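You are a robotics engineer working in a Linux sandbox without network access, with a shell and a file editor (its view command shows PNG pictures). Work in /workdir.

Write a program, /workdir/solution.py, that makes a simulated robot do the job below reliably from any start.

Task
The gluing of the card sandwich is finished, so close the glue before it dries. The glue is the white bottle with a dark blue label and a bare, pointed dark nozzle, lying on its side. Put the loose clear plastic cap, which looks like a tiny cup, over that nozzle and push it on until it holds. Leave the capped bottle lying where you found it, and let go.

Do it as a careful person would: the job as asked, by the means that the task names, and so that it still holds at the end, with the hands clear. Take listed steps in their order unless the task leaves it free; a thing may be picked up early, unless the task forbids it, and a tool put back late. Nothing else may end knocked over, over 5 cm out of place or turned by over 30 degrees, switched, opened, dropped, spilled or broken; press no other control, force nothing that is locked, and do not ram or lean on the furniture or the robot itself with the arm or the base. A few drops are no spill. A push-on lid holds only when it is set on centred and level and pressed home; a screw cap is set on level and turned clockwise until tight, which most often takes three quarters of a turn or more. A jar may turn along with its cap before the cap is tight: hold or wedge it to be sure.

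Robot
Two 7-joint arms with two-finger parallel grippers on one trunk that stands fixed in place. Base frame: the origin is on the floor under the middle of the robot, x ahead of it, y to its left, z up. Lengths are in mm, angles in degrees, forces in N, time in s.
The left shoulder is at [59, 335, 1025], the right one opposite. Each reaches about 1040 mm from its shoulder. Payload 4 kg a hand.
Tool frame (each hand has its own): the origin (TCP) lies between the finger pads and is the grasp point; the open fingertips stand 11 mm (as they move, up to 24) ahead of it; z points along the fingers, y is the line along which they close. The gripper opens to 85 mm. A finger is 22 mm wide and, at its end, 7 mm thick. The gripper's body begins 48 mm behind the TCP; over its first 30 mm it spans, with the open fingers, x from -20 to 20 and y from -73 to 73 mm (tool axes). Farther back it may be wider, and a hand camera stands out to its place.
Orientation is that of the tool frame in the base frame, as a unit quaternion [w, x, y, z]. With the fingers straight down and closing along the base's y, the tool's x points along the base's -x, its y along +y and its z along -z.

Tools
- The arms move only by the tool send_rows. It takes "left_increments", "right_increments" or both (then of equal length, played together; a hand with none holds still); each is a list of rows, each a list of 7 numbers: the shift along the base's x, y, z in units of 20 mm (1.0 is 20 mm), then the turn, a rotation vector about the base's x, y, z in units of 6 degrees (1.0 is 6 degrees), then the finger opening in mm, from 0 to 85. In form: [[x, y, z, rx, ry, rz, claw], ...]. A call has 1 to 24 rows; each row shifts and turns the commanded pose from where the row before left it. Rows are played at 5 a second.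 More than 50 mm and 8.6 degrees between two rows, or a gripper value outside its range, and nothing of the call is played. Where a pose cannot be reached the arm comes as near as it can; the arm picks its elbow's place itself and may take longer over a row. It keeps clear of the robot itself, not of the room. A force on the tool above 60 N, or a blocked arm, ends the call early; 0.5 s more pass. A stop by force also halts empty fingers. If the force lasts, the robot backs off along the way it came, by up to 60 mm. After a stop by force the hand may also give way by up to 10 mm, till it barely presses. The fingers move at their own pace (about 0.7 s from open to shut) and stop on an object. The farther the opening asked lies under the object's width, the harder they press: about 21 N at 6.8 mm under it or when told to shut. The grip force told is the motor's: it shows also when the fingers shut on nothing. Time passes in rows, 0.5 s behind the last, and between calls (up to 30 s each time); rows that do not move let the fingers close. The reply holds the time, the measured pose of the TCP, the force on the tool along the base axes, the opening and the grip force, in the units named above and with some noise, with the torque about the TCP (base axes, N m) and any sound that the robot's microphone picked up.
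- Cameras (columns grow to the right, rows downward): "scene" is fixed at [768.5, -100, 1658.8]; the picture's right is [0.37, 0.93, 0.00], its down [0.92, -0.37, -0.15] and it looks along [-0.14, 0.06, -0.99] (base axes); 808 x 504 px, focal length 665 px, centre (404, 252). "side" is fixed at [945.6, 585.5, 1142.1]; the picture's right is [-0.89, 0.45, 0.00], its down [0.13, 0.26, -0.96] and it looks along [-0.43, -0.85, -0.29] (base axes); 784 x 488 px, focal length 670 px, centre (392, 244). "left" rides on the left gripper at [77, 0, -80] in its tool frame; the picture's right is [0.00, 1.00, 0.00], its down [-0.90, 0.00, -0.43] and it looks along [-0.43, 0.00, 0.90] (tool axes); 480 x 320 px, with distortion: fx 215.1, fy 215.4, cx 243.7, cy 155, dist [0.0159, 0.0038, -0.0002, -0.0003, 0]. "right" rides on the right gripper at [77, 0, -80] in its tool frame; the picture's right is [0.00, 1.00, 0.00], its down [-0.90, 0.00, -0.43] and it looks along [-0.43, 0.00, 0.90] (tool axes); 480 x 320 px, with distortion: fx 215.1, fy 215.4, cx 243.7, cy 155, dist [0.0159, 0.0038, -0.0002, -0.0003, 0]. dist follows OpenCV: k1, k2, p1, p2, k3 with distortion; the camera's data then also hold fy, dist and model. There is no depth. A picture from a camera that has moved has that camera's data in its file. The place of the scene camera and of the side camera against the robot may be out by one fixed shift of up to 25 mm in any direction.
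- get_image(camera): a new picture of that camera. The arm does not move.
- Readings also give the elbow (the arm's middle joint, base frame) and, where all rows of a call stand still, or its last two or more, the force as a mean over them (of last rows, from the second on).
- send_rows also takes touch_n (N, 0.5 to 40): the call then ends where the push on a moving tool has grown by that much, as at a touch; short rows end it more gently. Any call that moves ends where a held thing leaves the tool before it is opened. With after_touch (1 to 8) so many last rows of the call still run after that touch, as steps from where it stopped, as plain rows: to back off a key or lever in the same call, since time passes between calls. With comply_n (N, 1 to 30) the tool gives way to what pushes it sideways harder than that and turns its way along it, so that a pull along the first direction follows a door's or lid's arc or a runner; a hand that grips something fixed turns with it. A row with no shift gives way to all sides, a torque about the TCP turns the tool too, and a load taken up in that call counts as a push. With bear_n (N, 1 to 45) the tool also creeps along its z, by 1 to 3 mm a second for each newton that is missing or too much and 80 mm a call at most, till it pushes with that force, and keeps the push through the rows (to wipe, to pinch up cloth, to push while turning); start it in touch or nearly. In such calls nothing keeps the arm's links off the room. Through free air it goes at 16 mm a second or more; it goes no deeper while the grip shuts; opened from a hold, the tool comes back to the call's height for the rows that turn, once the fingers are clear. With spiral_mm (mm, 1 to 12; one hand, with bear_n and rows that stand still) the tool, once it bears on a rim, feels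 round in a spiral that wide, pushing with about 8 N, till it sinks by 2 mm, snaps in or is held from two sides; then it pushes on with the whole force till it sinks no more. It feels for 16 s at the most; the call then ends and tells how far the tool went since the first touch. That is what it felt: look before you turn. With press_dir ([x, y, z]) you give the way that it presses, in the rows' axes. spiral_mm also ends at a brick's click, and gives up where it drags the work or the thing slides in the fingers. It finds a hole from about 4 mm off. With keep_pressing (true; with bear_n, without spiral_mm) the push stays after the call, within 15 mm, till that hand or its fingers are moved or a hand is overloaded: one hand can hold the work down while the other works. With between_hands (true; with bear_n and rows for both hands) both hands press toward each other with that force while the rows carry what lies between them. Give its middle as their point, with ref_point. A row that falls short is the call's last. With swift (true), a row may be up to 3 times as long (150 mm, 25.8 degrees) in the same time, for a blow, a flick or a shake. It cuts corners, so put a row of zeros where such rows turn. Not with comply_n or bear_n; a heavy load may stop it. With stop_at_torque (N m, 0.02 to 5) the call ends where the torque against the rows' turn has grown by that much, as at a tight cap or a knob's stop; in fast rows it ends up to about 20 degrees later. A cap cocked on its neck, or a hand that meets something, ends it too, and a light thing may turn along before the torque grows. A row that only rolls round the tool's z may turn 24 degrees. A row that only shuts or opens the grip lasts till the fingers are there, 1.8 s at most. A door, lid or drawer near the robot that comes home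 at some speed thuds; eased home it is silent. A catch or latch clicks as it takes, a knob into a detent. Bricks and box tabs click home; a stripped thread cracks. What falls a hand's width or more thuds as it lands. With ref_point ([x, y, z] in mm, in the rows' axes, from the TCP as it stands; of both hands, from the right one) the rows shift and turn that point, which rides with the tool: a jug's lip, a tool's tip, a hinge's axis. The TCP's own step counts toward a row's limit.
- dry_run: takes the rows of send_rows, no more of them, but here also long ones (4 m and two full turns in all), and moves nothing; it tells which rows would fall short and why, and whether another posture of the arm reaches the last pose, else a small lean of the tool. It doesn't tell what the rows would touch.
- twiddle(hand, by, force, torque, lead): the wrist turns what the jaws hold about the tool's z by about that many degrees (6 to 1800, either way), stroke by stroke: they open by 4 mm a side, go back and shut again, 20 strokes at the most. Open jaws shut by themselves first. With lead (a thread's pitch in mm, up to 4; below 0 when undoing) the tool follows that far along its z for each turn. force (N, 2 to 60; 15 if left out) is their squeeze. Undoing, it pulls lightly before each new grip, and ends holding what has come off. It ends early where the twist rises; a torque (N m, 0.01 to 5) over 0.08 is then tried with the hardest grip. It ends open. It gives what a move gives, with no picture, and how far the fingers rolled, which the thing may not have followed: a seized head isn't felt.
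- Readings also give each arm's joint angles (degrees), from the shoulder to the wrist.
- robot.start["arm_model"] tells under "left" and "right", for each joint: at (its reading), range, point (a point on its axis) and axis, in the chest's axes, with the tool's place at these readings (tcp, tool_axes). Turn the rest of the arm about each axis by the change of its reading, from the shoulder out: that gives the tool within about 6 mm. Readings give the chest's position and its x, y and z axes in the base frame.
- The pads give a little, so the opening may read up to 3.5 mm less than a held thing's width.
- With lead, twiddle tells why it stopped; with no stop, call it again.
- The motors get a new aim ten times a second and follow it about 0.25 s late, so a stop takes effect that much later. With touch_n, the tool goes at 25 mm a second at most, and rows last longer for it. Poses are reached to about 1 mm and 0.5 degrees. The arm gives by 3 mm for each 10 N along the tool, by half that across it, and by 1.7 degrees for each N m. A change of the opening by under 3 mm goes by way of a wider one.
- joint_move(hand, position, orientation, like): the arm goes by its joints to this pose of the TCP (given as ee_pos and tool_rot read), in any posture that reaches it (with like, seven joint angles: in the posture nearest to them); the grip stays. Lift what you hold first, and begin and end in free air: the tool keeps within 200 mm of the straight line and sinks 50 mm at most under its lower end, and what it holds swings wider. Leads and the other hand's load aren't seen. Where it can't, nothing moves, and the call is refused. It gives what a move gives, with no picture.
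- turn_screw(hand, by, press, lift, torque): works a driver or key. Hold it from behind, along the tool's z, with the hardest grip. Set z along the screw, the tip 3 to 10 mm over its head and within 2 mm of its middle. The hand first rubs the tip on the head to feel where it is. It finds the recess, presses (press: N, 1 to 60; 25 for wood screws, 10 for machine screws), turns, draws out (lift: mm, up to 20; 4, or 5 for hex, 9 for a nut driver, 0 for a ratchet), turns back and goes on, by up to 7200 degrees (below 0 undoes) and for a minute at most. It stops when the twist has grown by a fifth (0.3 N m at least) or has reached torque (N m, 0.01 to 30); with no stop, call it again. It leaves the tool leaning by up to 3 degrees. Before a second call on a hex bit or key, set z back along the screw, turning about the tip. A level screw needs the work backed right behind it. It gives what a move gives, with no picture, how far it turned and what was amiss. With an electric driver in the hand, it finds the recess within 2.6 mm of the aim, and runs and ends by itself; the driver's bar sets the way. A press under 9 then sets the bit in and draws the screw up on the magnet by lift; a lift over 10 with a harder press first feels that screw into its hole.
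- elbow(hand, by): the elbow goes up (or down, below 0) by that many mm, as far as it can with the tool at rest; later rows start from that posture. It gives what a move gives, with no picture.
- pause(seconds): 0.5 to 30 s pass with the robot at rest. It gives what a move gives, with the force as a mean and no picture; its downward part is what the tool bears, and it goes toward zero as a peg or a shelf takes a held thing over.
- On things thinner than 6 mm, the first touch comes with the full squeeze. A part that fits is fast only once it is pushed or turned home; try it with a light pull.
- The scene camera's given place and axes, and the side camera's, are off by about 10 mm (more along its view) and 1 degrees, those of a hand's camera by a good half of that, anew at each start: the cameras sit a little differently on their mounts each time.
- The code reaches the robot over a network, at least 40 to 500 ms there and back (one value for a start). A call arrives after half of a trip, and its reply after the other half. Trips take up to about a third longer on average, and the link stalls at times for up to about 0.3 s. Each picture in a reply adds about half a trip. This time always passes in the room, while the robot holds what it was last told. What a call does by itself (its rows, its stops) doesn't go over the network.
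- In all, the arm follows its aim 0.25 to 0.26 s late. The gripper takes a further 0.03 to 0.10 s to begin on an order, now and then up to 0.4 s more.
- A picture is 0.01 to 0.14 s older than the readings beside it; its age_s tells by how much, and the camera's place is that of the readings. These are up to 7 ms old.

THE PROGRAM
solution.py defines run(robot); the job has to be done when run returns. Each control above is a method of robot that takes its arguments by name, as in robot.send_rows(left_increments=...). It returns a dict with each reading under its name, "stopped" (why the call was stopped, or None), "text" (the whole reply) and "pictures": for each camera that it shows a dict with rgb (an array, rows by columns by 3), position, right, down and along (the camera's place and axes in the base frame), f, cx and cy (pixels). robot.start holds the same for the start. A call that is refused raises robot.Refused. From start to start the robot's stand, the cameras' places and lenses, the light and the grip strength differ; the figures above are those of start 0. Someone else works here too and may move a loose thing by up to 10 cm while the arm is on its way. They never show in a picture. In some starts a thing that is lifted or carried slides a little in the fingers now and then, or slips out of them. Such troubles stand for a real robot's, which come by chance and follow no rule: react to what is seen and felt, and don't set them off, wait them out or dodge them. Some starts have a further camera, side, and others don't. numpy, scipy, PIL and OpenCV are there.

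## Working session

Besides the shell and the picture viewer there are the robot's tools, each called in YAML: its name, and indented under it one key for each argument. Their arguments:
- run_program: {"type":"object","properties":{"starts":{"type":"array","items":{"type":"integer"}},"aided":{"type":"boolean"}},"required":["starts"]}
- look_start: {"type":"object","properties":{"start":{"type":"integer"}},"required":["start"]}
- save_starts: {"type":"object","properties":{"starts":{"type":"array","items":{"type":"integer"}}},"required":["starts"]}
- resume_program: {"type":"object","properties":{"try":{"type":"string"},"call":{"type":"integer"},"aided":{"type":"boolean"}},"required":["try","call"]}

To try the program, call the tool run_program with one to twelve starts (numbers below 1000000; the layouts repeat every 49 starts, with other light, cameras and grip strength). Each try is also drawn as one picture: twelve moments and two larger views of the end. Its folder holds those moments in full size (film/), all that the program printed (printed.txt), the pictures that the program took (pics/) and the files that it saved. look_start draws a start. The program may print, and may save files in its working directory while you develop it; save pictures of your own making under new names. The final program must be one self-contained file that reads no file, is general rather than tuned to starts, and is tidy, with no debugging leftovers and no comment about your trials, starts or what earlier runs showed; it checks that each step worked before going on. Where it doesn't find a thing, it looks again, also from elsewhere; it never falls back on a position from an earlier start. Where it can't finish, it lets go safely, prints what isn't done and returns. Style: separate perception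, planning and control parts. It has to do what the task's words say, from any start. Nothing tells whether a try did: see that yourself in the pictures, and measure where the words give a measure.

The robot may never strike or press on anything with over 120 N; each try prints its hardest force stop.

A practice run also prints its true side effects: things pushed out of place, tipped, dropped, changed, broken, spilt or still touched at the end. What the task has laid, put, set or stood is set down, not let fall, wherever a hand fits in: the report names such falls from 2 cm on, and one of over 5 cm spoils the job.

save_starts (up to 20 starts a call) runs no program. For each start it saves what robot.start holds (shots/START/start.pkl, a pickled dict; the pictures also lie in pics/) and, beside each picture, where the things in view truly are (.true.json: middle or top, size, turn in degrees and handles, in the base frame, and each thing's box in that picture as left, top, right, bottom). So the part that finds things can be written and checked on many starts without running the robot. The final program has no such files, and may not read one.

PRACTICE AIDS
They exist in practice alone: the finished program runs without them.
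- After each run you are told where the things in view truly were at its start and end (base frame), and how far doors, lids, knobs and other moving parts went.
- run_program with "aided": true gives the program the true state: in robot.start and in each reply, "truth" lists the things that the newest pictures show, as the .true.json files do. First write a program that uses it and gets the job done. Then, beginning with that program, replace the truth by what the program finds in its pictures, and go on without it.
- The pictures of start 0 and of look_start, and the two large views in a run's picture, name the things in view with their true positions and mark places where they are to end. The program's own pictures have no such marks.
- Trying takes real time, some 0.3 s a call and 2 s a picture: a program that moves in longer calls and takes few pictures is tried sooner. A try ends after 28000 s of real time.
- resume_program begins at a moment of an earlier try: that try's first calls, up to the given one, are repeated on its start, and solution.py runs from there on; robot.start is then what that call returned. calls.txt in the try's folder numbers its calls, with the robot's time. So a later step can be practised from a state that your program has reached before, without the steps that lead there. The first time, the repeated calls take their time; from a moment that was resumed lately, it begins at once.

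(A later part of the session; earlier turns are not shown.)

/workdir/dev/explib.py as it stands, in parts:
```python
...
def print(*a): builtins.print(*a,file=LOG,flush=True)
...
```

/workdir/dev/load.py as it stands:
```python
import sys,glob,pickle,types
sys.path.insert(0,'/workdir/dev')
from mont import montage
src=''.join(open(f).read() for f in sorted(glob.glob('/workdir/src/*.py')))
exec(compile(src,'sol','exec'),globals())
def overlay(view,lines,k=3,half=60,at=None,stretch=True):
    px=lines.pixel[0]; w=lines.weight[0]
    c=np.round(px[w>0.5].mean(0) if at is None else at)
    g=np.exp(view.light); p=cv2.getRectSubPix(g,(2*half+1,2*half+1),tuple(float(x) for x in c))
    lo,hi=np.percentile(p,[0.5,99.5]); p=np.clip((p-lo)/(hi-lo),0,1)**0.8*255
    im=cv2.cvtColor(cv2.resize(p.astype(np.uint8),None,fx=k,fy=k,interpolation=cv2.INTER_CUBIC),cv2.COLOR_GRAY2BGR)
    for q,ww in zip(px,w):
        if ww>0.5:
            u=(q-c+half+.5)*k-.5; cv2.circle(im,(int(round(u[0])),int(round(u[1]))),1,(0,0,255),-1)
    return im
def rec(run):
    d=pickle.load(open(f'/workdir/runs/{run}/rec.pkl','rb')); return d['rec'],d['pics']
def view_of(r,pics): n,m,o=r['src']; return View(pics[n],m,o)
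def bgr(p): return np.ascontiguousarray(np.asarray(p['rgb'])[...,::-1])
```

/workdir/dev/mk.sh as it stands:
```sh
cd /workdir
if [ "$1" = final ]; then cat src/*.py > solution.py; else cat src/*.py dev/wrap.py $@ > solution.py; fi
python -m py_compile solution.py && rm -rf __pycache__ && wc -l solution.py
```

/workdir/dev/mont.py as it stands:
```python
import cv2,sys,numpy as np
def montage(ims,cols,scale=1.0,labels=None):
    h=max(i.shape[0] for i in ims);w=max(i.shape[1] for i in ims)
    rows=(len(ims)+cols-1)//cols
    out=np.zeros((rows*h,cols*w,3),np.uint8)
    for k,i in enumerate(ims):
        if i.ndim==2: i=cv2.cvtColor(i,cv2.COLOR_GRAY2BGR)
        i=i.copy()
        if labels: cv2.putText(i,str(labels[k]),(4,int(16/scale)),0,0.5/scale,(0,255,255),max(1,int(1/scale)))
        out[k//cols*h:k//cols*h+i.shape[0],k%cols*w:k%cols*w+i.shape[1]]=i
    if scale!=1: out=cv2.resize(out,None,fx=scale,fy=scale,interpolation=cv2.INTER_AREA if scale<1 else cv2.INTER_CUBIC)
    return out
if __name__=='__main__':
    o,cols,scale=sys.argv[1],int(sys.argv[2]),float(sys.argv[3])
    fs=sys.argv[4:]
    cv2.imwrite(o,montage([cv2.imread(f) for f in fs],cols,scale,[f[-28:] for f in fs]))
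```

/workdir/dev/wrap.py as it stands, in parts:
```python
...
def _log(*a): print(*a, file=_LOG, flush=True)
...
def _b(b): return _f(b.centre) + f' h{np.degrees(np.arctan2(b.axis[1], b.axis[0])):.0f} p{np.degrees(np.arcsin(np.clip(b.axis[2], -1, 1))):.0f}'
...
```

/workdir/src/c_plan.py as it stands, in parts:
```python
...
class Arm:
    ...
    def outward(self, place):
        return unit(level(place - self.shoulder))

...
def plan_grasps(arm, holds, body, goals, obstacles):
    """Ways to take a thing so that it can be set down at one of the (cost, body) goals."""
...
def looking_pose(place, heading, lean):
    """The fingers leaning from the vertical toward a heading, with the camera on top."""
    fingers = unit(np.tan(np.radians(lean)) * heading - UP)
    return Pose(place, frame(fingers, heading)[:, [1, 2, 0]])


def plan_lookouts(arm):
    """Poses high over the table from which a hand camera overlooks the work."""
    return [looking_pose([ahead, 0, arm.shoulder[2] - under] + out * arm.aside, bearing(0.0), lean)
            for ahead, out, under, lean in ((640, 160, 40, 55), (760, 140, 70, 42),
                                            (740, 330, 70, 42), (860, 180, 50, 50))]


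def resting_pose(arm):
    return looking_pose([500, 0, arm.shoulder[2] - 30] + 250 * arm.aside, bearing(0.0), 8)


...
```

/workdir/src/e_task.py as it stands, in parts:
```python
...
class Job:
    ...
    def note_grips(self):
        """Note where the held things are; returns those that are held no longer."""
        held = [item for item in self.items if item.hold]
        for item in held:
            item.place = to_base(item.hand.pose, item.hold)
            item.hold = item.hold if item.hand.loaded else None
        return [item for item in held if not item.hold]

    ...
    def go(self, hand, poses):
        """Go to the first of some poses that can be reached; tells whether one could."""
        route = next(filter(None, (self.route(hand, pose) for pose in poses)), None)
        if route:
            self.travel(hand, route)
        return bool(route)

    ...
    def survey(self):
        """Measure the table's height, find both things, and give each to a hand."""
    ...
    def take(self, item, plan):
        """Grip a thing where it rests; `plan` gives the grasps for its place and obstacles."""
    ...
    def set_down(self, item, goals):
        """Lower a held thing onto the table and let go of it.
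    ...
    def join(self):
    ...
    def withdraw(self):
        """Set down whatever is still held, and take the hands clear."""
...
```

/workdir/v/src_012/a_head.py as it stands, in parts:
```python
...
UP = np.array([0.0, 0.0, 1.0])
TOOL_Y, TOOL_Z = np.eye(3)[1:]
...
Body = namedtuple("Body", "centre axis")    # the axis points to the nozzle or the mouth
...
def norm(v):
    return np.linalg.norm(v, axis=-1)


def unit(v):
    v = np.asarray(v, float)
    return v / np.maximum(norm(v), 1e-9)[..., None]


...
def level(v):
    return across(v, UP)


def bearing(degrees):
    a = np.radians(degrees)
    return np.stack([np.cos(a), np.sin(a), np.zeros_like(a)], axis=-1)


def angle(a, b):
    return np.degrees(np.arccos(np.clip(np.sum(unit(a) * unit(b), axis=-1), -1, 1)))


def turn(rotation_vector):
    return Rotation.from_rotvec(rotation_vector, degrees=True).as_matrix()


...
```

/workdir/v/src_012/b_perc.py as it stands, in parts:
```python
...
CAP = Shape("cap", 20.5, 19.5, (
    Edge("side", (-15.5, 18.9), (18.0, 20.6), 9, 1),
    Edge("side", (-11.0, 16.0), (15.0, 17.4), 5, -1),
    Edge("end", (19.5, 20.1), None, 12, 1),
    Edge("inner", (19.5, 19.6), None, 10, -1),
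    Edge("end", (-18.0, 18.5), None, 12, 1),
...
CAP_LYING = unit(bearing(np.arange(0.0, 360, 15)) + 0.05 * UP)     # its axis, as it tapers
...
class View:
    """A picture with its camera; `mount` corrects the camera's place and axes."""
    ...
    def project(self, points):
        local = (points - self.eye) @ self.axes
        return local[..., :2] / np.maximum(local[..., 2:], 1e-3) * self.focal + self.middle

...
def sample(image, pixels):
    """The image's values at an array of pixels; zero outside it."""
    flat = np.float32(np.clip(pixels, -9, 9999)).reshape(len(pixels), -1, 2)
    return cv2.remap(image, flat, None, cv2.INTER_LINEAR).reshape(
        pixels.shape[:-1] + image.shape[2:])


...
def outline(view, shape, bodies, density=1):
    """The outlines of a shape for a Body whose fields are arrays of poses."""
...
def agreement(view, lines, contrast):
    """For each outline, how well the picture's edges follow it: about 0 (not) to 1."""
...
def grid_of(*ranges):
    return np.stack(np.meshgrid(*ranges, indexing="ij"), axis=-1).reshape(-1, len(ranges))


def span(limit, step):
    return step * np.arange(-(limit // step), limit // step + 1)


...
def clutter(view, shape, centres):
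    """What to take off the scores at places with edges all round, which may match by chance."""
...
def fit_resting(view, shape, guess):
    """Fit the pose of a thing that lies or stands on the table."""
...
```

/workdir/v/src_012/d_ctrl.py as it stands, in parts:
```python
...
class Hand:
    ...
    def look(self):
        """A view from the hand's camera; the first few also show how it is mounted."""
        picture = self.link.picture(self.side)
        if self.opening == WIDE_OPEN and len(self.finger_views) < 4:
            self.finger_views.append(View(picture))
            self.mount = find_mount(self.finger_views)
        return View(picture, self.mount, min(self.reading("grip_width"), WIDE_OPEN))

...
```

View /workdir/v/m.png

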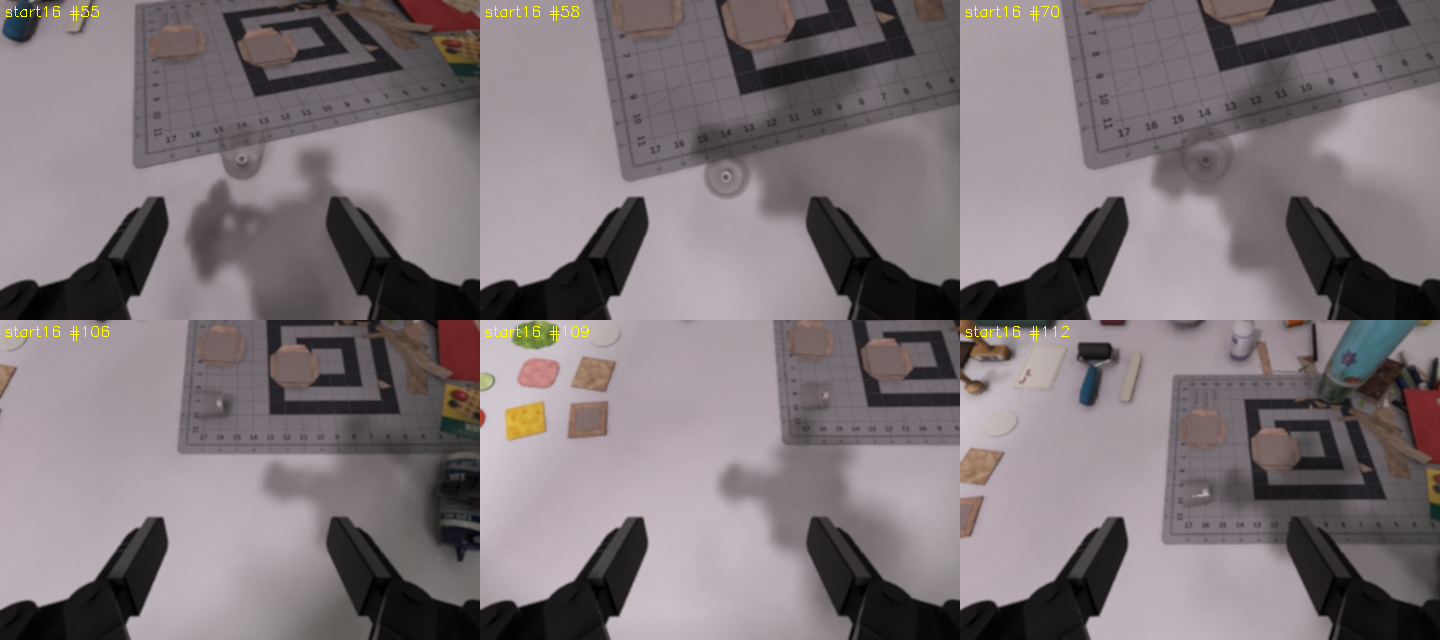

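```bash
cd /workdir && cat > dev/x_lay.py <<'E'


def _run(robot):
    """Put the cap on and near the mat in several ways and take pictures of it."""
    job = Job(robot); job.survey(); cap = job.cap; hand = cap.hand; arm = hand.arm
    rng = np.random.default_rng(int(_time.time() * 1000) % 99991)
    job.go(job.bottle.hand, [resting_pose(job.bottle.hand.arm)])
    known = [None]
    real = globals()['find_resting']
    def true_body():
        t = _TRUTH['cap']; ax = unit(bearing(t['yaw'] + 90.0)) if 60 < t['tilt'] < 120 else UP * np.sign(t['tilt'] - 90)
        if abs(ax[2]) < .5: ax = unit(ax * np.sign(ax @ known[0]) + 0.05 * UP)
        return Body(np.array(t['centre']), ax)
    globals()['find_resting'] = lambda *a: real(*a) if known[0] is None else [(true_body(), 0.9)]
    table = job.table
    for k in range(4):
        try:
            place = level((cap.home or cap.place).centre) + [rng.uniform(95, 185), rng.uniform(-200, 60), 781.0]
            goals = [(rng.uniform(0, 12) + 6 * a[0] + 10 * j, Body(place - [25 * j, 0, 0], a)) for a in CAP_LYING for j in range(3)]
            if k in (1, 2) and known[0][2] < .5: goals += [(-25, Body(place, UP))]
            if k == 3: goals += [(-15, Body(place, -UP))]
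            holds = [(0.0, Body(13 * TOOL_Z, turn(lean * TOOL_Y) @ TOOL_Z)) for lean in range(0, 360, 15)]
            if not cap.hold:
                job.take(cap, lambda b, o: plan_grasps(arm, holds, b, goals, o))
            job.set_down(cap, goals)
            known[0] = cap.place.axis
            _log('LAID', _b(cap.place))
            views = {}
            for j, pose in enumerate(plan_lookouts(arm)):
                if job.go(hand, [pose]): views[f'far{j}'] = hand.look().src
            c = true_body().centre + level(rng.normal(0, 6, 3)); out = arm.outward(c); side = np.cross(UP, out)
            for j, (back, over, lean, aside) in enumerate(((80, 60, 58, 0), (70, 55, 56, 90), (15, 70, 46, 60), (15, 70, 46, -60), (70, 55, 56, -90), (110, 45, 66, 0), (30, 50, 48, 0))):
                if job.go(hand, [looking_pose(c + over * UP - back * out + aside * side, out, lean + more) for more in (0, 6, 12)]): views[f'near{j}'] = hand.look().src
            cap.place = true_body(); cap.untouched = True
            _log('LIES', _b(cap.place))
            _REC.append(dict(fn='set', views=views, table=table, centre=cap.place.centre, axis=cap.place.axis))
        except Trouble:
            job.note_grips()
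    job.withdraw()
E
sh dev/mk.sh dev/x_lay.py
```

```text
1408 solution.py
```

run_program:
  starts: [1,2,4,7,10,13,14,16]
  aided: true

```text
start 1: the program ran to its end; ended at 368 s after 218 calls; force stops 0; side effects: none; picture: runs/015_start1/film.png
truly, at the start (base frame, mm): glue bottle middle [741.0, -213.0, 779.0], turned 155.0 degrees; clear glue cap middle [770.0, 100.0, 779.0], turned -90.0 degrees
truly, at the end (base frame, mm): glue bottle middle [741.0, -213.0, 779.0], turned 155.0 degrees
truly, parts that move: inner tile bottom flap turns from 180 (shut) to 0 (open) degrees: 12.1 at the start, 12.1 to 12.2 on the way, 12.2 at the end; inner tile right flap turns from 180 (shut) to 0 (open) degrees: 28.1 at the start, 28.1 to 28.1 on the way, 28.1 at the end; outer tile bottom flap turns from 180 (shut) to 0 (open) degrees: 10.1 at the start, 10.1 to 10.2 on the way, 10.2 at the end; inner tile left flap turns from 180 (shut) to 0 (open) degrees: 16.1 at the start, 16.1 to 16.2 on the way, 16.2 at the end; outer tile right flap turns from 180 (shut) to 0 (open) degrees: 14.1 at the start, 14.1 to 14.2 on the way, 14.2 at the end; outer tile left flap turns from 180 (shut) to 0 (open) degrees: 9.1 at the start, 9.1 to 9.2 on the way, 9.2 at the end; inner tile top flap turns from 180 (shut) to 0 (open) degrees: 34.1 at the start, 34.1 to 34.1 on the way, 34.1 at the end; outer tile top flap turns from 180 (shut) to 0 (open) degrees: 30.1 at the start, 30.1 to 30.1 on the way, 30.1 at the end

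start 2: the program crashed; ended at 76 s after 27 calls; force stops 0; side effects: glue bottle/cap tipped; glue bottle/cap is still touched; picture: runs/015_start2/film.png
truly, at the start (base frame, mm): glue bottle middle [791.0, -113.0, 779.0], turned 155.0 degrees; clear glue cap middle [820.0, 200.0, 779.0], turned -90.0 degrees
truly, at the end (base frame, mm): glue bottle middle [791.0, -113.0, 779.0], turned 155.0 degrees; clear glue cap middle [977.0, 45.0, 794.0], turned 91.0 degrees; inner tile bottom flap middle [1052.0, 108.0, 763.0], turned to 12.1 degrees (shut 180.0, open 0.0); inner tile right flap middle [1088.0, 74.0, 765.0], turned to 28.1 degrees (shut 180.0, open 0.0); grey craft mat middle [1100.0, 50.0, 761.0], turned -90.0 degrees; bread tile middle [1088.0, 108.0, 762.0], turned -91.0 degrees; inner tile left flap middle [1089.0, 142.0, 763.0], turned to 16.1 degrees (shut 180.0, open 0.0); inner tile top flap middle [1124.0, 108.0, 765.0], turned to 34.1 degrees (shut 180.0, open 0.0); printed box card middle [993.0, -170.0, 762.0], turned -108.0 degrees; paper triangle middle [1187.0, 8.0, 762.0], its own corners [[1177.0, 9.0, 762.0], [1185.0, -6.0, 762.0], [1185.0, -6.0, 762.0], [1198.0, 20.0, 762.0]], 100% lying open; bread tile middle [1131.0, 231.0, 762.0], turned -96.0 degrees; tall drinking tumbler middle [1213.0, -17.0, 862.0], turned -70.0 degrees; pale paper offcut middle [1032.0, -212.0, 760.0], its own corners [[1032.0, -193.0, 760.0], [1023.0, -224.0, 760.0], [1033.0, -229.0, 760.0], [1039.0, -202.0, 760.0]], 100% lying open; kraft paper offcut middle [1040.0, -210.0, 760.0], its own corners [[1034.0, -192.0, 760.0], [1029.0, -225.0, 760.0], [1048.0, -229.0, 760.0], [1051.0, -194.0, 760.0]], 100% lying open; outer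 tile top flap middle [1166.0, 227.0, 765.0], turned to 30.1 degrees (shut 180.0, open 0.0); outer tile left flap middle [1134.0, 265.0, 763.0], turned to 9.1 degrees (shut 180.0, open 0.0)
truly, parts that move: inner tile bottom flap turns from 180 (shut) to 0 (open) degrees: 12.1 at the start, 12.1 to 12.1 on the way, 12.1 at the end; inner tile right flap turns from 180 (shut) to 0 (open) degrees: 28.1 at the start, 28.1 to 28.1 on the way, 28.1 at the end; outer tile bottom flap turns from 180 (shut) to 0 (open) degrees: 10.1 at the start, 10.1 to 10.1 on the way, 10.1 at the end; inner tile left flap turns from 180 (shut) to 0 (open) degrees: 16.1 at the start, 16.1 to 16.1 on the way, 16.1 at the end; outer tile right flap turns from 180 (shut) to 0 (open) degrees: 14.1 at the start, 14.1 to 14.1 on the way, 14.1 at the end; outer tile left flap turns from 180 (shut) to 0 (open) degrees: 9.1 at the start, 9.1 to 9.1 on the way, 9.1 at the end; inner tile top flap turns from 180 (shut) to 0 (open) degrees: 34.1 at the start, 34.1 to 34.1 on the way, 34.1 at the end; outer tile top flap turns from 180 (shut) to 0 (open) degrees: 30.1 at the start, 30.1 to 30.1 on the way, 30.1 at the end
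Traceback (most recent call last):
  File "solution.py", line 1366, in run
    try: _run(robot)
         ~~~~^^^^^^^
  File "solution.py", line 1389, in _run
    if k in (1, 2) and known[0][2] < .5: goals += [(-25, Body(place, UP))]
                       ~~~~~~~~^^^
TypeError: 'NoneType' object is not subscriptable

start 4: the program ran to its end; ended at 281 s after 234 calls; force stops 0; side effects: none; picture: runs/015_start4/film.png
truly, at the start (base frame, mm): glue bottle middle [741.0, -163.0, 779.0], turned 155.0 degrees; clear glue cap middle [770.0, 150.0, 779.0], turned -90.0 degrees
truly, at the end (base frame, mm): glue bottle middle [741.0, -163.0, 779.0], turned 155.0 degrees
truly, parts that move: inner tile bottom flap turns from 180 (shut) to 0 (open) degrees: 12.1 at the start, 12.1 to 12.2 on the way, 12.2 at the end; inner tile right flap turns from 180 (shut) to 0 (open) degrees: 28.1 at the start, 28.1 to 28.1 on the way, 28.1 at the end; outer tile bottom flap turns from 180 (shut) to 0 (open) degrees: 10.1 at the start, 10.1 to 10.2 on the way, 10.2 at the end; inner tile left flap turns from 180 (shut) to 0 (open) degrees: 16.1 at the start, 16.1 to 16.2 on the way, 16.2 at the end; outer tile right flap turns from 180 (shut) to 0 (open) degrees: 14.1 at the start, 14.1 to 14.2 on the way, 14.2 at the end; outer tile left flap turns from 180 (shut) to 0 (open) degrees: 9.1 at the start, 9.1 to 9.2 on the way, 9.2 at the end; inner tile top flap turns from 180 (shut) to 0 (open) degrees: 34.1 at the start, 34.1 to 34.1 on the way, 34.1 at the end; outer tile top flap turns from 180 (shut) to 0 (open) degrees: 30.1 at the start, 30.1 to 30.1 on the way, 30.1 at the end

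start 7: the program ran to its end; ended at 318 s after 216 calls; force stops 0; side effects: none; picture: runs/015_start7/film.png
truly, at the start (base frame, mm): glue bottle middle [741.0, -213.0, 779.0], turned 155.0 degrees; clear glue cap middle [770.0, 100.0, 779.0], turned -90.0 degrees
truly, at the end (base frame, mm): glue bottle middle [836.0, -174.0, 780.0], turned 74.0 degrees
truly, parts that move: inner tile bottom flap turns from 180 (shut) to 0 (open) degrees: 12.1 at the start, 12.1 to 12.3 on the way, 12.3 at the end; inner tile right flap turns from 180 (shut) to 0 (open) degrees: 28.1 at the start, 28.1 to 28.2 on the way, 28.2 at the end; outer tile bottom flap turns from 180 (shut) to 0 (open) degrees: 10.3 at the start, 10.3 to 10.3 on the way, 10.3 at the end; inner tile left flap turns from 180 (shut) to 0 (open) degrees: 16.2 at the start, 16.2 to 16.3 on the way, 16.3 at the end; outer tile right flap turns from 180 (shut) to 0 (open) degrees: 14.2 at the start, 14.2 to 14.3 on the way, 14.3 at the end; outer tile left flap turns from 180 (shut) to 0 (open) degrees: 9.3 at the start, 9.3 to 9.3 on the way, 9.3 at the end; inner tile top flap turns from 180 (shut) to 0 (open) degrees: 34.1 at the start, 34.1 to 34.2 on the way, 34.2 at the end; outer tile top flap turns from 180 (shut) to 0 (open) degrees: 30.2 at the start, 30.2 to 30.2 on the way, 30.2 at the end

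start 10: the program ran to its end; ended at 306 s after 217 calls; force stops 0; side effects: none; picture: runs/015_start10/film.png
truly, at the start (base frame, mm): glue bottle middle [741.0, -163.0, 779.0], turned 155.0 degrees
truly, at the end (base frame, mm): glue bottle middle [741.0, -163.0, 779.0], turned 155.0 degrees
truly, parts that move: inner tile bottom flap turns from 180 (shut) to 0 (open) degrees: 12.1 at the start, 12.1 to 12.3 on the way, 12.3 at the end; inner tile right flap turns from 180 (shut) to 0 (open) degrees: 28.1 at the start, 28.1 to 28.2 on the way, 28.2 at the end; outer tile bottom flap turns from 180 (shut) to 0 (open) degrees: 10.1 at the start, 10.1 to 10.3 on the way, 10.3 at the end; inner tile left flap turns from 180 (shut) to 0 (open) degrees: 16.1 at the start, 16.1 to 16.2 on the way, 16.2 at the end; outer tile right flap turns from 180 (shut) to 0 (open) degrees: 14.1 at the start, 14.1 to 14.3 on the way, 14.3 at the end; outer tile left flap turns from 180 (shut) to 0 (open) degrees: 9.1 at the start, 9.1 to 9.3 on the way, 9.3 at the end; inner tile top flap turns from 180 (shut) to 0 (open) degrees: 34.1 at the start, 34.1 to 34.1 on the way, 34.1 at the end; outer tile top flap turns from 180 (shut) to 0 (open) degrees: 30.1 at the start, 30.1 to 30.2 on the way, 30.2 at the end

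start 13: the program ran to its end; ended at 304 s after 216 calls; force stops 0; side effects: none; picture: runs/015_start13/film.png
truly, at the start (base frame, mm): glue bottle middle [741.0, -213.0, 779.0], turned 155.0 degrees; clear glue cap middle [770.0, 100.0, 779.0], turned -90.0 degrees; printed box card middle [943.0, -270.0, 762.0], turned -108.0 degrees
truly, at the end (base frame, mm): glue bottle middle [741.0, -213.0, 779.0], turned 155.0 degrees
truly, parts that move: inner tile bottom flap turns from 180 (shut) to 0 (open) degrees: 12.1 at the start, 12.1 to 12.2 on the way, 12.2 at the end; inner tile right flap turns from 180 (shut) to 0 (open) degrees: 28.1 at the start, 28.1 to 28.1 on the way, 28.1 at the end; outer tile bottom flap turns from 180 (shut) to 0 (open) degrees: 10.1 at the start, 10.1 to 10.2 on the way, 10.2 at the end; inner tile left flap turns from 180 (shut) to 0 (open) degrees: 16.1 at the start, 16.1 to 16.2 on the way, 16.2 at the end; outer tile right flap turns from 180 (shut) to 0 (open) degrees: 14.1 at the start, 14.1 to 14.2 on the way, 14.2 at the end; outer tile left flap turns from 180 (shut) to 0 (open) degrees: 9.1 at the start, 9.1 to 9.2 on the way, 9.2 at the end; inner tile top flap turns from 180 (shut) to 0 (open) degrees: 34.1 at the start, 34.1 to 34.1 on the way, 34.1 at the end; outer tile top flap turns from 180 (shut) to 0 (open) degrees: 30.1 at the start, 30.1 to 30.1 on the way, 30.1 at the end

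start 14: the program ran to its end; ended at 264 s after 185 calls; force stops 0; side effects: none; picture: runs/015_start14/film.png
truly, at the start (base frame, mm): glue bottle middle [791.0, -113.0, 779.0], turned 155.0 degrees; clear glue cap middle [820.0, 200.0, 779.0], turned -90.0 degrees
truly, at the end (base frame, mm): glue bottle middle [791.0, -113.0, 779.0], turned 155.0 degrees; clear glue cap middle [971.0, 148.0, 781.0], turned -25.0 degrees; inner tile bottom flap middle [1052.0, 108.0, 763.0], turned to 12.2 degrees (shut 180.0, open 0.0)
truly, parts that move: inner tile bottom flap turns from 180 (shut) to 0 (open) degrees: 12.1 at the start, 12.1 to 12.2 on the way, 12.2 at the end; inner tile right flap turns from 180 (shut) to 0 (open) degrees: 28.1 at the start, 28.1 to 28.2 on the way, 28.2 at the end; outer tile bottom flap turns from 180 (shut) to 0 (open) degrees: 10.1 at the start, 10.1 to 10.2 on the way, 10.2 at the end; inner tile left flap turns from 180 (shut) to 0 (open) degrees: 16.1 at the start, 16.1 to 16.2 on the way, 16.2 at the end; outer tile right flap turns from 180 (shut) to 0 (open) degrees: 14.1 at the start, 14.1 to 14.2 on the way, 14.2 at the end; outer tile left flap turns from 180 (shut) to 0 (open) degrees: 9.1 at the start, 9.1 to 9.2 on the way, 9.2 at the end; inner tile top flap turns from 180 (shut) to 0 (open) degrees: 34.1 at the start, 34.1 to 34.1 on the way, 34.1 at the end; outer tile top flap turns from 180 (shut) to 0 (open) degrees: 30.1 at the start, 30.1 to 30.1 on the way, 30.1 at the end

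start 16: the program ran to its end; ended at 306 s after 227 calls; force stops 0; side effects: none; picture: runs/015_start16/film.png
truly, at the start (base frame, mm): glue bottle middle [741.0, -163.0, 779.0], turned 155.0 degrees; clear glue cap middle [770.0, 150.0, 779.0], turned -90.0 degrees
truly, at the end (base frame, mm): glue bottle middle [741.0, -163.0, 779.0], turned 155.0 degrees
truly, parts that move: inner tile bottom flap turns from 180 (shut) to 0 (open) degrees: 12.1 at the start, 12.1 to 12.2 on the way, 12.2 at the end; inner tile right flap turns from 180 (shut) to 0 (open) degrees: 28.1 at the start, 28.1 to 28.1 on the way, 28.1 at the end; outer tile bottom flap turns from 180 (shut) to 0 (open) degrees: 10.1 at the start, 10.1 to 10.2 on the way, 10.2 at the end; inner tile left flap turns from 180 (shut) to 0 (open) degrees: 16.1 at the start, 16.1 to 16.2 on the way, 16.2 at the end; outer tile right flap turns from 180 (shut) to 0 (open) degrees: 14.1 at the start, 14.1 to 14.2 on the way, 14.2 at the end; outer tile left flap turns from 180 (shut) to 0 (open) degrees: 9.1 at the start, 9.1 to 9.2 on the way, 9.2 at the end; inner tile top flap turns from 180 (shut) to 0 (open) degrees: 34.1 at the start, 34.1 to 34.1 on the way, 34.1 at the end; outer tile top flap turns from 180 (shut) to 0 (open) degrees: 30.1 at the start, 30.1 to 30.1 on the way, 30.1 at the end
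```

```bash
cd /workdir && grep -h '!!' runs/015*/log.txt | cut -c1-150; grep -v '^ ' runs/015_start2/log.txt | tail -4 | cut -c1-220
cat > dev/matset.py <<'E'
from load import *
import load
def sets():
    for f in sorted(glob.glob('/workdir/runs/015*/rec.pkl')):
        run=f.split('/')[-2]; R,P=rec(run)
        ref=[r for r in R if r['fn']=='find_resting'][0]['src']
        for k,r in enumerate(r for r in R if r['fn']=='set'):
            yield dict(name=f'{run[9:]}.{k}',body=Body(r['centre'],r['axis']),table=r['table'],src={k:(P[s[0]],s[1],s[2]) for k,s in dict(r['views'],ref=ref).items()})
S=list(sets())
def V(s,k): return View(*s['src'][k])
if __name__=='__main__':
    print(len(S),[sum(round(s['body'].axis[2])==k for s in S) for k in(-1,0,1)])
    keys=['far0','far1']+[f'near{j}' for j in range(7)]; T=[]; ims=[]
    for i,s in enumerate(S):
        T.append([])
        for k in keys:
            if k not in s['src']: T[-1].append(np.nan); continue
            v=V(s,k); b,sc=fit_resting(v,CAP,s['body']); T[-1].append(sc+clutter(v,CAP,b.centre[None])[0])
            if i%3==0 and k in('far0','near0','near2','near5','near6'):
                c=s['body'].centre; z=int(215/((c-v.eye)@v.axes[:,2])*85)
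                im=cv2.resize(cv2.getRectSubPix(bgr(s['src'][k][0]),(z,z),tuple(float(x) for x in v.project(c))),(130,130),interpolation=cv2.INTER_CUBIC).astype(float)
                lo,hi=np.percentile(im,[1,99.5]); ims.append(np.uint8(np.clip((im-lo)/(hi-lo),0,1)*255))
    print(keys); print(np.nanpercentile(T,[0,10,50],axis=0).round(2))
    cv2.imwrite('/workdir/v/m.png',montage(ims,10,1,['']*len(ims)))
E
python dev/matset.py
```

```text
!!  the left hand fell short
!! set_down the left hand fell short
24 t68 take L n3 (815.8 197.8 791.2) F(0.2 0.6 -0.4) ask32.0 w40.0 g21.8 og0.1 j[51, 151, -49, -42]    
26 t73 set_down L n24 (932.7 79.6 800.8) F(0.1 0.3 -0.5) ask32.0 w40.0 g21.4 og0.1 j[48, 113, -20, -146]    
27 t76 set_down L n8 (965.8 46.3 798.2) F(-0.8 0.2 -0.1) ask32.0 w40.0 g22.0 og0.0 j[41, 92, -16, -173]    SHORT
!! set_down the left hand fell short
27 [6, 21, 0]
['far0', 'far1', 'near0', 'near1', 'near2', 'near3', 'near4', 'near5', 'near6']
[[0.09 0.08 0.22 0.28 0.12 0.03 0.1  0.2  0.06]
 [0.19 0.22 0.26 0.29 0.18 0.13 0.12 0.24 0.16]
 [0.28 0.31 0.39 0.42 0.32 0.27 0.29 0.4  0.28]]
```

View /workdir/v/m.png

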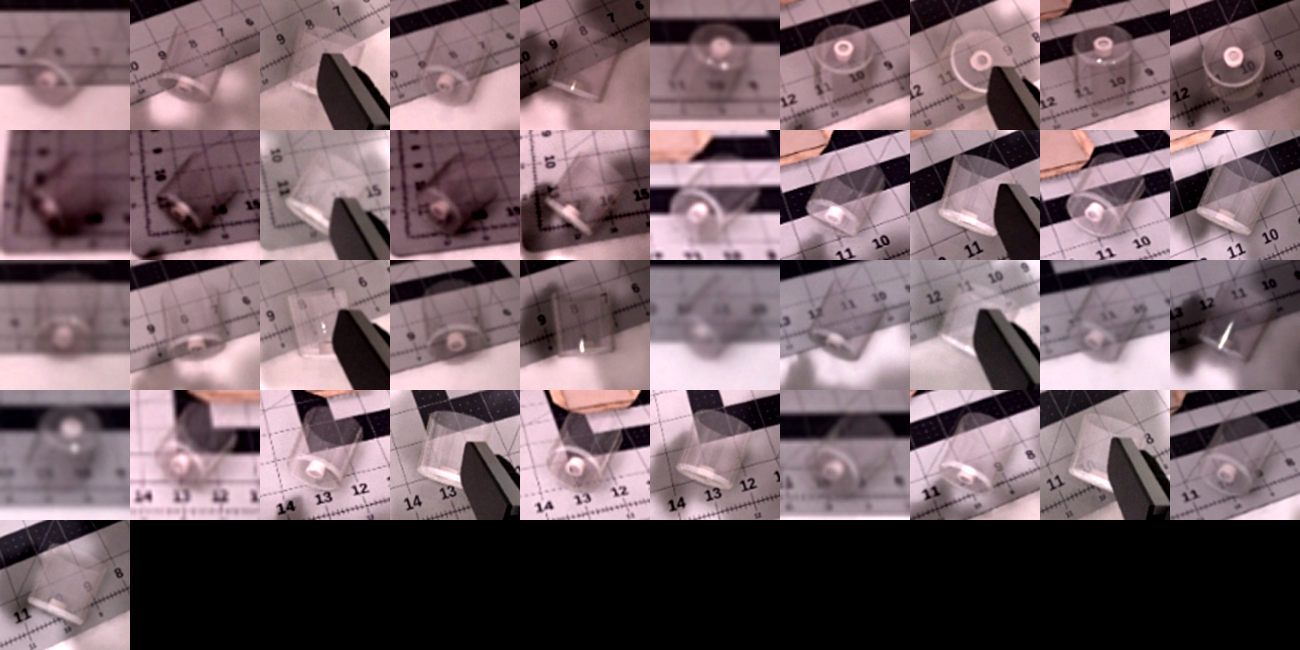

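```bash
cd /workdir && cat > dev/t_mat.py <<'E'
from matset import *
import multiprocessing as mp, time
keys=['far0','far1','far2','far3','near0','near1','near4','near5','near6']
NOP=CAP._replace(edges=tuple(e._replace(shade=0) for e in CAP.edges))
axes=np.vstack([-UP,UP,CAP_LYING])
def one(i):
    s=S[i]; c=s['body'].centre
    g=grid_of(span(72,3),span(72,3),[0])+[3*round(c[0]/3)+15,3*round(c[1]/3),780.0]
    B=Body(np.repeat(g,len(axes),0),np.tile(axes,(len(g),1))); out={}
    for k in keys:
        if k not in s['src']: continue
        v=V(s,k); a=[];b=[]
        for j in range(0,len(B.centre),2000):
            L=outline(v,CAP,Body(B.centre[j:j+2000],B.axis[j:j+2000]))
            a.append(agreement(v,L,.005)); b.append(agreement(v,L._replace(shade=0*L.shade),.005))
        out[k]=np.float32([np.concatenate(a),np.concatenate(b)])
    return dict(B=tuple(np.float32(x) for x in B),sc=out)
with mp.Pool(2) as p: R=p.map(one,range(len(S)),1)
pickle.dump(R,open('/workdir/v/matscores.pkl','wb'))
E
cat > dev/t_mat2.py <<'E'
from matset import *
R=pickle.load(open('/workdir/v/matscores.pkl','rb'))
for ks in (['far0'],['far0','far1','far2','far3'],['near0'],['near0','near1'],['near0','near1','near4'],['near0','near1','near4','near5'],['near0','near1','near4','near5','near6'],['far0','far1','near0','near1','near4','near5','near6']):
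  for var in (0,1):
    G=[];F=[];O=[]
    for s,r in zip(S,R):
        c,a=r['B']; sc=np.mean([r['sc'][k][var] for k in ks if k in r['sc']],0)
        d=norm(c-s['body'].centre); ok=(d<8)&(angle(a,s['body'].axis)<28)
        G.append(sc[ok].max()); F.append(sc[d>25].max()); O.append(sc[(d<=25)&~ok].max())
    G,F,O=map(np.array,(G,F,O)); p=lambda x,q:np.percentile(x,q).round(2)
    print(','.join(k[0]+k[-1] for k in ks),var,'true',p(G,[0,10,50]),'false',p(F,[50,90,100]),'lost',np.sum(np.maximum(G,O)<F),'turned',np.sum(G<O),'margin',p(G-O,[0,10,50]))
E
export OMP_NUM_THREADS=1 OPENBLAS_NUM_THREADS=1; time python dev/t_mat.py && python dev/t_mat2.py
```

```text
f0 0 true [0.08 0.18 0.26] false [0.3  0.41 0.46] lost 11 turned 18 margin [-0.14 -0.11 -0.03]
f0 1 true [0.27 0.33 0.38] false [0.45 0.5  0.56] lost 15 turned 18 margin [-0.18 -0.13 -0.04]
f0,f1,f2,f3 0 true [0.13 0.19 0.25] false [0.19 0.24 0.28] lost 5 turned 4 margin [-0.06 -0.01  0.05]
f0,f1,f2,f3 1 true [0.25 0.29 0.34] false [0.32 0.36 0.38] lost 8 turned 1 margin [-0.04  0.01  0.05]
real	4m23.920s
user	8m23.062s
sys	0m3.680s
numpy/_core/fromnumeric.py:3860: RuntimeWarning: Mean of empty slice.
  return _methods._mean(a, axis=axis, dtype=dtype,
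numpy/_core/_methods.py:144: RuntimeWarning: invalid value encountered in scalar divide
  ret = ret.dtype.type(ret / rcount)
Traceback (most recent call last):
  File "/workdir/dev/t_mat2.py", line 9, in <module>
    G.append(sc[ok].max()); F.append(sc[d>25].max()); O.append(sc[(d<=25)&~ok].max())
             ~~^^^^
IndexError: invalid index to scalar variable.
```

```bash
cd /workdir && sed -i "s/        c,a=r\['B'\]; sc=/        if any(k not in r['sc'] for k in ks): continue\n        c,a=r['B']; sc=/; s/print(','.join/print(len(G),','.join/" dev/t_mat2.py && python dev/t_mat2.py | tail -12; grep -h dry runs/015*/log.txt | sed 's/.*(row [0-9]*: //; s/; short.*//; s/(1 is.*//' | sort | uniq -c | sort -rn | head -6
```

```text
25 n0 0 true [0.19 0.21 0.31] false [0.37 0.47 0.53] lost 19 turned 8 margin [-0.1  -0.06  0.05]
25 n0 1 true [0.34 0.35 0.42] false [0.5  0.58 0.61] lost 20 turned 17 margin [-0.09 -0.08 -0.01]
25 n0,n1 0 true [0.18 0.24 0.32] false [0.23 0.3  0.34] lost 4 turned 1 margin [-0.02  0.02  0.08]
25 n0,n1 1 true [0.33 0.37 0.4 ] false [0.37 0.43 0.46] lost 9 turned 2 margin [-0.01  0.    0.07]
25 n0,n1,n4 0 true [0.18 0.2  0.26] false [0.21 0.24 0.27] lost 5 turned 1 margin [-0.03  0.01  0.07]
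25 n0,n1,n4 1 true [0.3  0.33 0.39] false [0.33 0.4  0.46] lost 5 turned 2 margin [-0.06  0.03  0.07]
25 n0,n1,n4,n5 0 true [0.17 0.19 0.27] false [0.18 0.23 0.24] lost 3 turned 2 margin [-0.01  0.01  0.07]
25 n0,n1,n4,n5 1 true [0.29 0.34 0.39] false [0.32 0.36 0.44] lost 4 turned 1 margin [-0.02  0.05  0.08]
25 n0,n1,n4,n5,n6 0 true [0.15 0.17 0.24] false [0.17 0.22 0.24] lost 4 turned 3 margin [-0.05  0.    0.04]
25 n0,n1,n4,n5,n6 1 true [0.29 0.32 0.4 ] false [0.31 0.36 0.49] lost 3 turned 1 margin [-0.01  0.03  0.09]
25 f0,f1,n0,n1,n4,n5,n6 0 true [0.16 0.17 0.24] false [0.14 0.19 0.21] lost 2 turned 4 margin [-0.05 -0.    0.06]
25 f0,f1,n0,n1,n4,n5,n6 1 true [0.26 0.32 0.37] false [0.29 0.35 0.43] lost 4 turned 0 margin [0.01 0.02 0.07]
     64 joint 5, 7 at its end 
     10 joint 6, 7 at its end 
      5 joint 7 at its end 
      4 joint 4 at its end 
```

```bash
cd /workdir && cat > dev/t_sub.py <<'E'
from matset import *
import copy
def warped(view,other,table,flow=True):
    h,w=view.light.shape; px=grid_of(np.arange(h),np.arange(w))[:,::-1]
    rays=np.c_[(px-view.middle)/view.focal,np.ones(len(px))]@view.axes.T
    ground=view.eye+rays*(table-view.eye[2])/np.minimum(rays[:,2:],-0.05)
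    at=np.float32(other.project(ground).reshape(h,w,2))
    if flow:
      for _ in range(2):
        both=view.clear*sample(other.clear,at)
        f=cv2.calcOpticalFlowFarneback(view.detail*both*500,sample(other.detail,at)*both*500,None,0.5,1,51,3,5,1.1,0)
        at=sample(at,px.reshape(h,w,2)+f)
    return cv2.remap(other.detail,at,None,cv2.INTER_CUBIC),sample(other.clear,at)
def less(view,others,table,mode='median'):
    W=[warped(view,o,table) for o in others]
    st=np.ma.array([w[0] for w in W]+([view.detail] if mode=='own' else []),mask=[w[1]<1 for w in W]+([view.clear<0] if mode=='own' else []))
    v=copy.copy(view); v.detail=np.float32(view.detail-np.ma.median(st,axis=0).filled(0))
    v.clear=view.clear*(np.max([w[1] for w in W],0)>=1)
    v.gradient=np.dstack([cv2.Scharr(v.detail,-1,1,0),cv2.Scharr(v.detail,-1,0,1)])/32
    return v
def crop(v,c,mm,n=180):
    z=int(215/((c-v.eye)@v.axes[:,2])*mm); im=cv2.resize(cv2.getRectSubPix(v.detail*v.clear,(z,z),tuple(float(x) for x in v.project(c))),(n,n),interpolation=cv2.INTER_CUBIC)
    return cv2.cvtColor(np.uint8(np.clip(128+im*1800,0,255)),cv2.COLOR_GRAY2BGR)
if __name__=='__main__':
    ims=[]
    for s in S[::6]:
        c=s['body'].centre; f=V(s,'far0'); N={k:V(s,k) for k in('near0','near1','near4','near5','near6') if k in s['src']}; k=list(N)[0]; O=[N[j] for j in N if j!=k]
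        ims+=[crop(f,c,220),crop(less(f,[V(s,'ref')],s['table']),c,220),crop(N[k],c,130),crop(less(N[k],O,s['table']),c,130),crop(less(N[k],O,s['table'],'own'),c,130),crop(less(N[k],[V(s,'ref')],s['table']),c,130)]
    cv2.imwrite('/workdir/v/m.png',montage(ims,6,1,['']*len(ims)))
E
time python dev/t_sub.py
```

```text
Traceback (most recent call last):
  File "/workdir/dev/t_sub.py", line 28, in <module>
    ims+=[crop(f,c,220),crop(less(f,[V(s,'ref')],s['table']),c,220),crop(N[k],c,130),crop(less(N[k],O,s['table']),c,130),crop(less(N[k],O,s['table'],'own'),c,130),crop(less(N[k],[V(s,'ref')],s['table']),c,130)]
                                                                                          ~~~~^^^^^^^^^^^^^^^^^^^
  File "/workdir/dev/t_sub.py", line 18, in less
    v.clear=view.clear*(np.max([w[1] for w in W],0)>=1)
                        ~~~~~~^^^^^^^^^^^^^^^^^^^^^
ValueError: zero-size array to reduction operation maximum which has no identity

real	0m6.027s
user	0m8.087s
sys	0m0.594s
```

View /workdir/v/m.png

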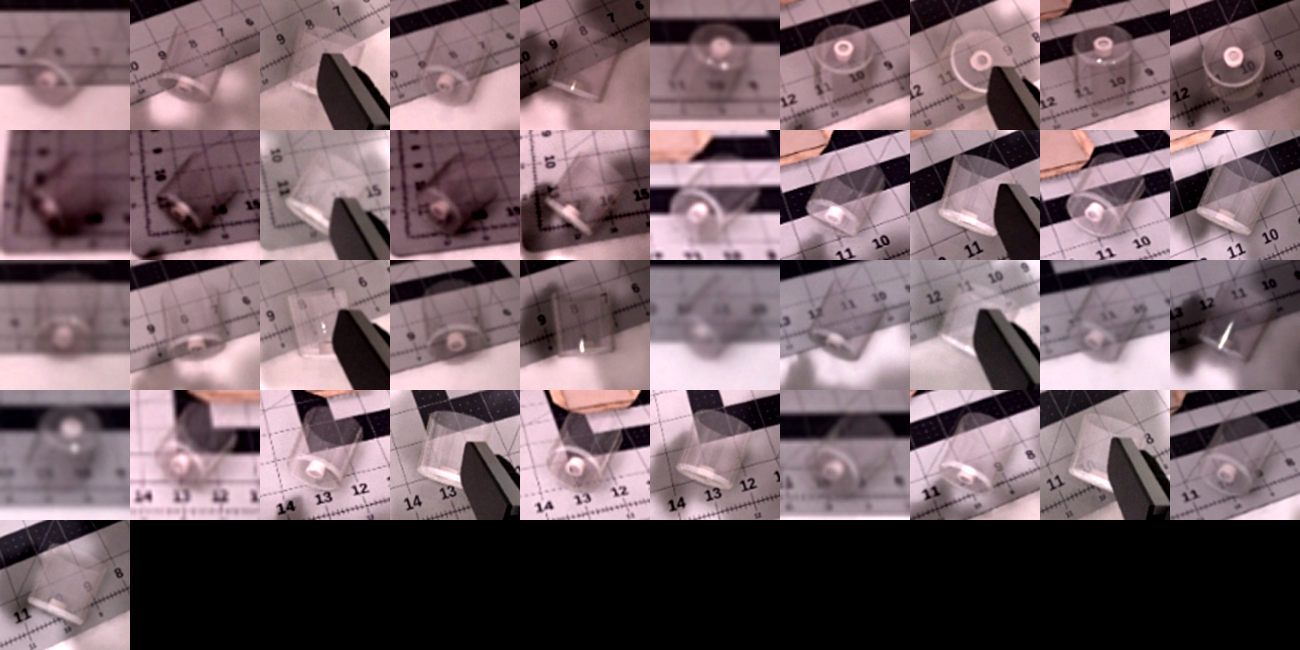

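```bash
cd /workdir && sed -i "s/^S=list(sets())/S=[s for s in sets() if all(k in s['src'] for k in ('near0','near1','near4','near5','near6'))]/" dev/matset.py && rm v/m.png && python dev/t_sub.py && ls v/m.png
```

```text
v/m.png
```

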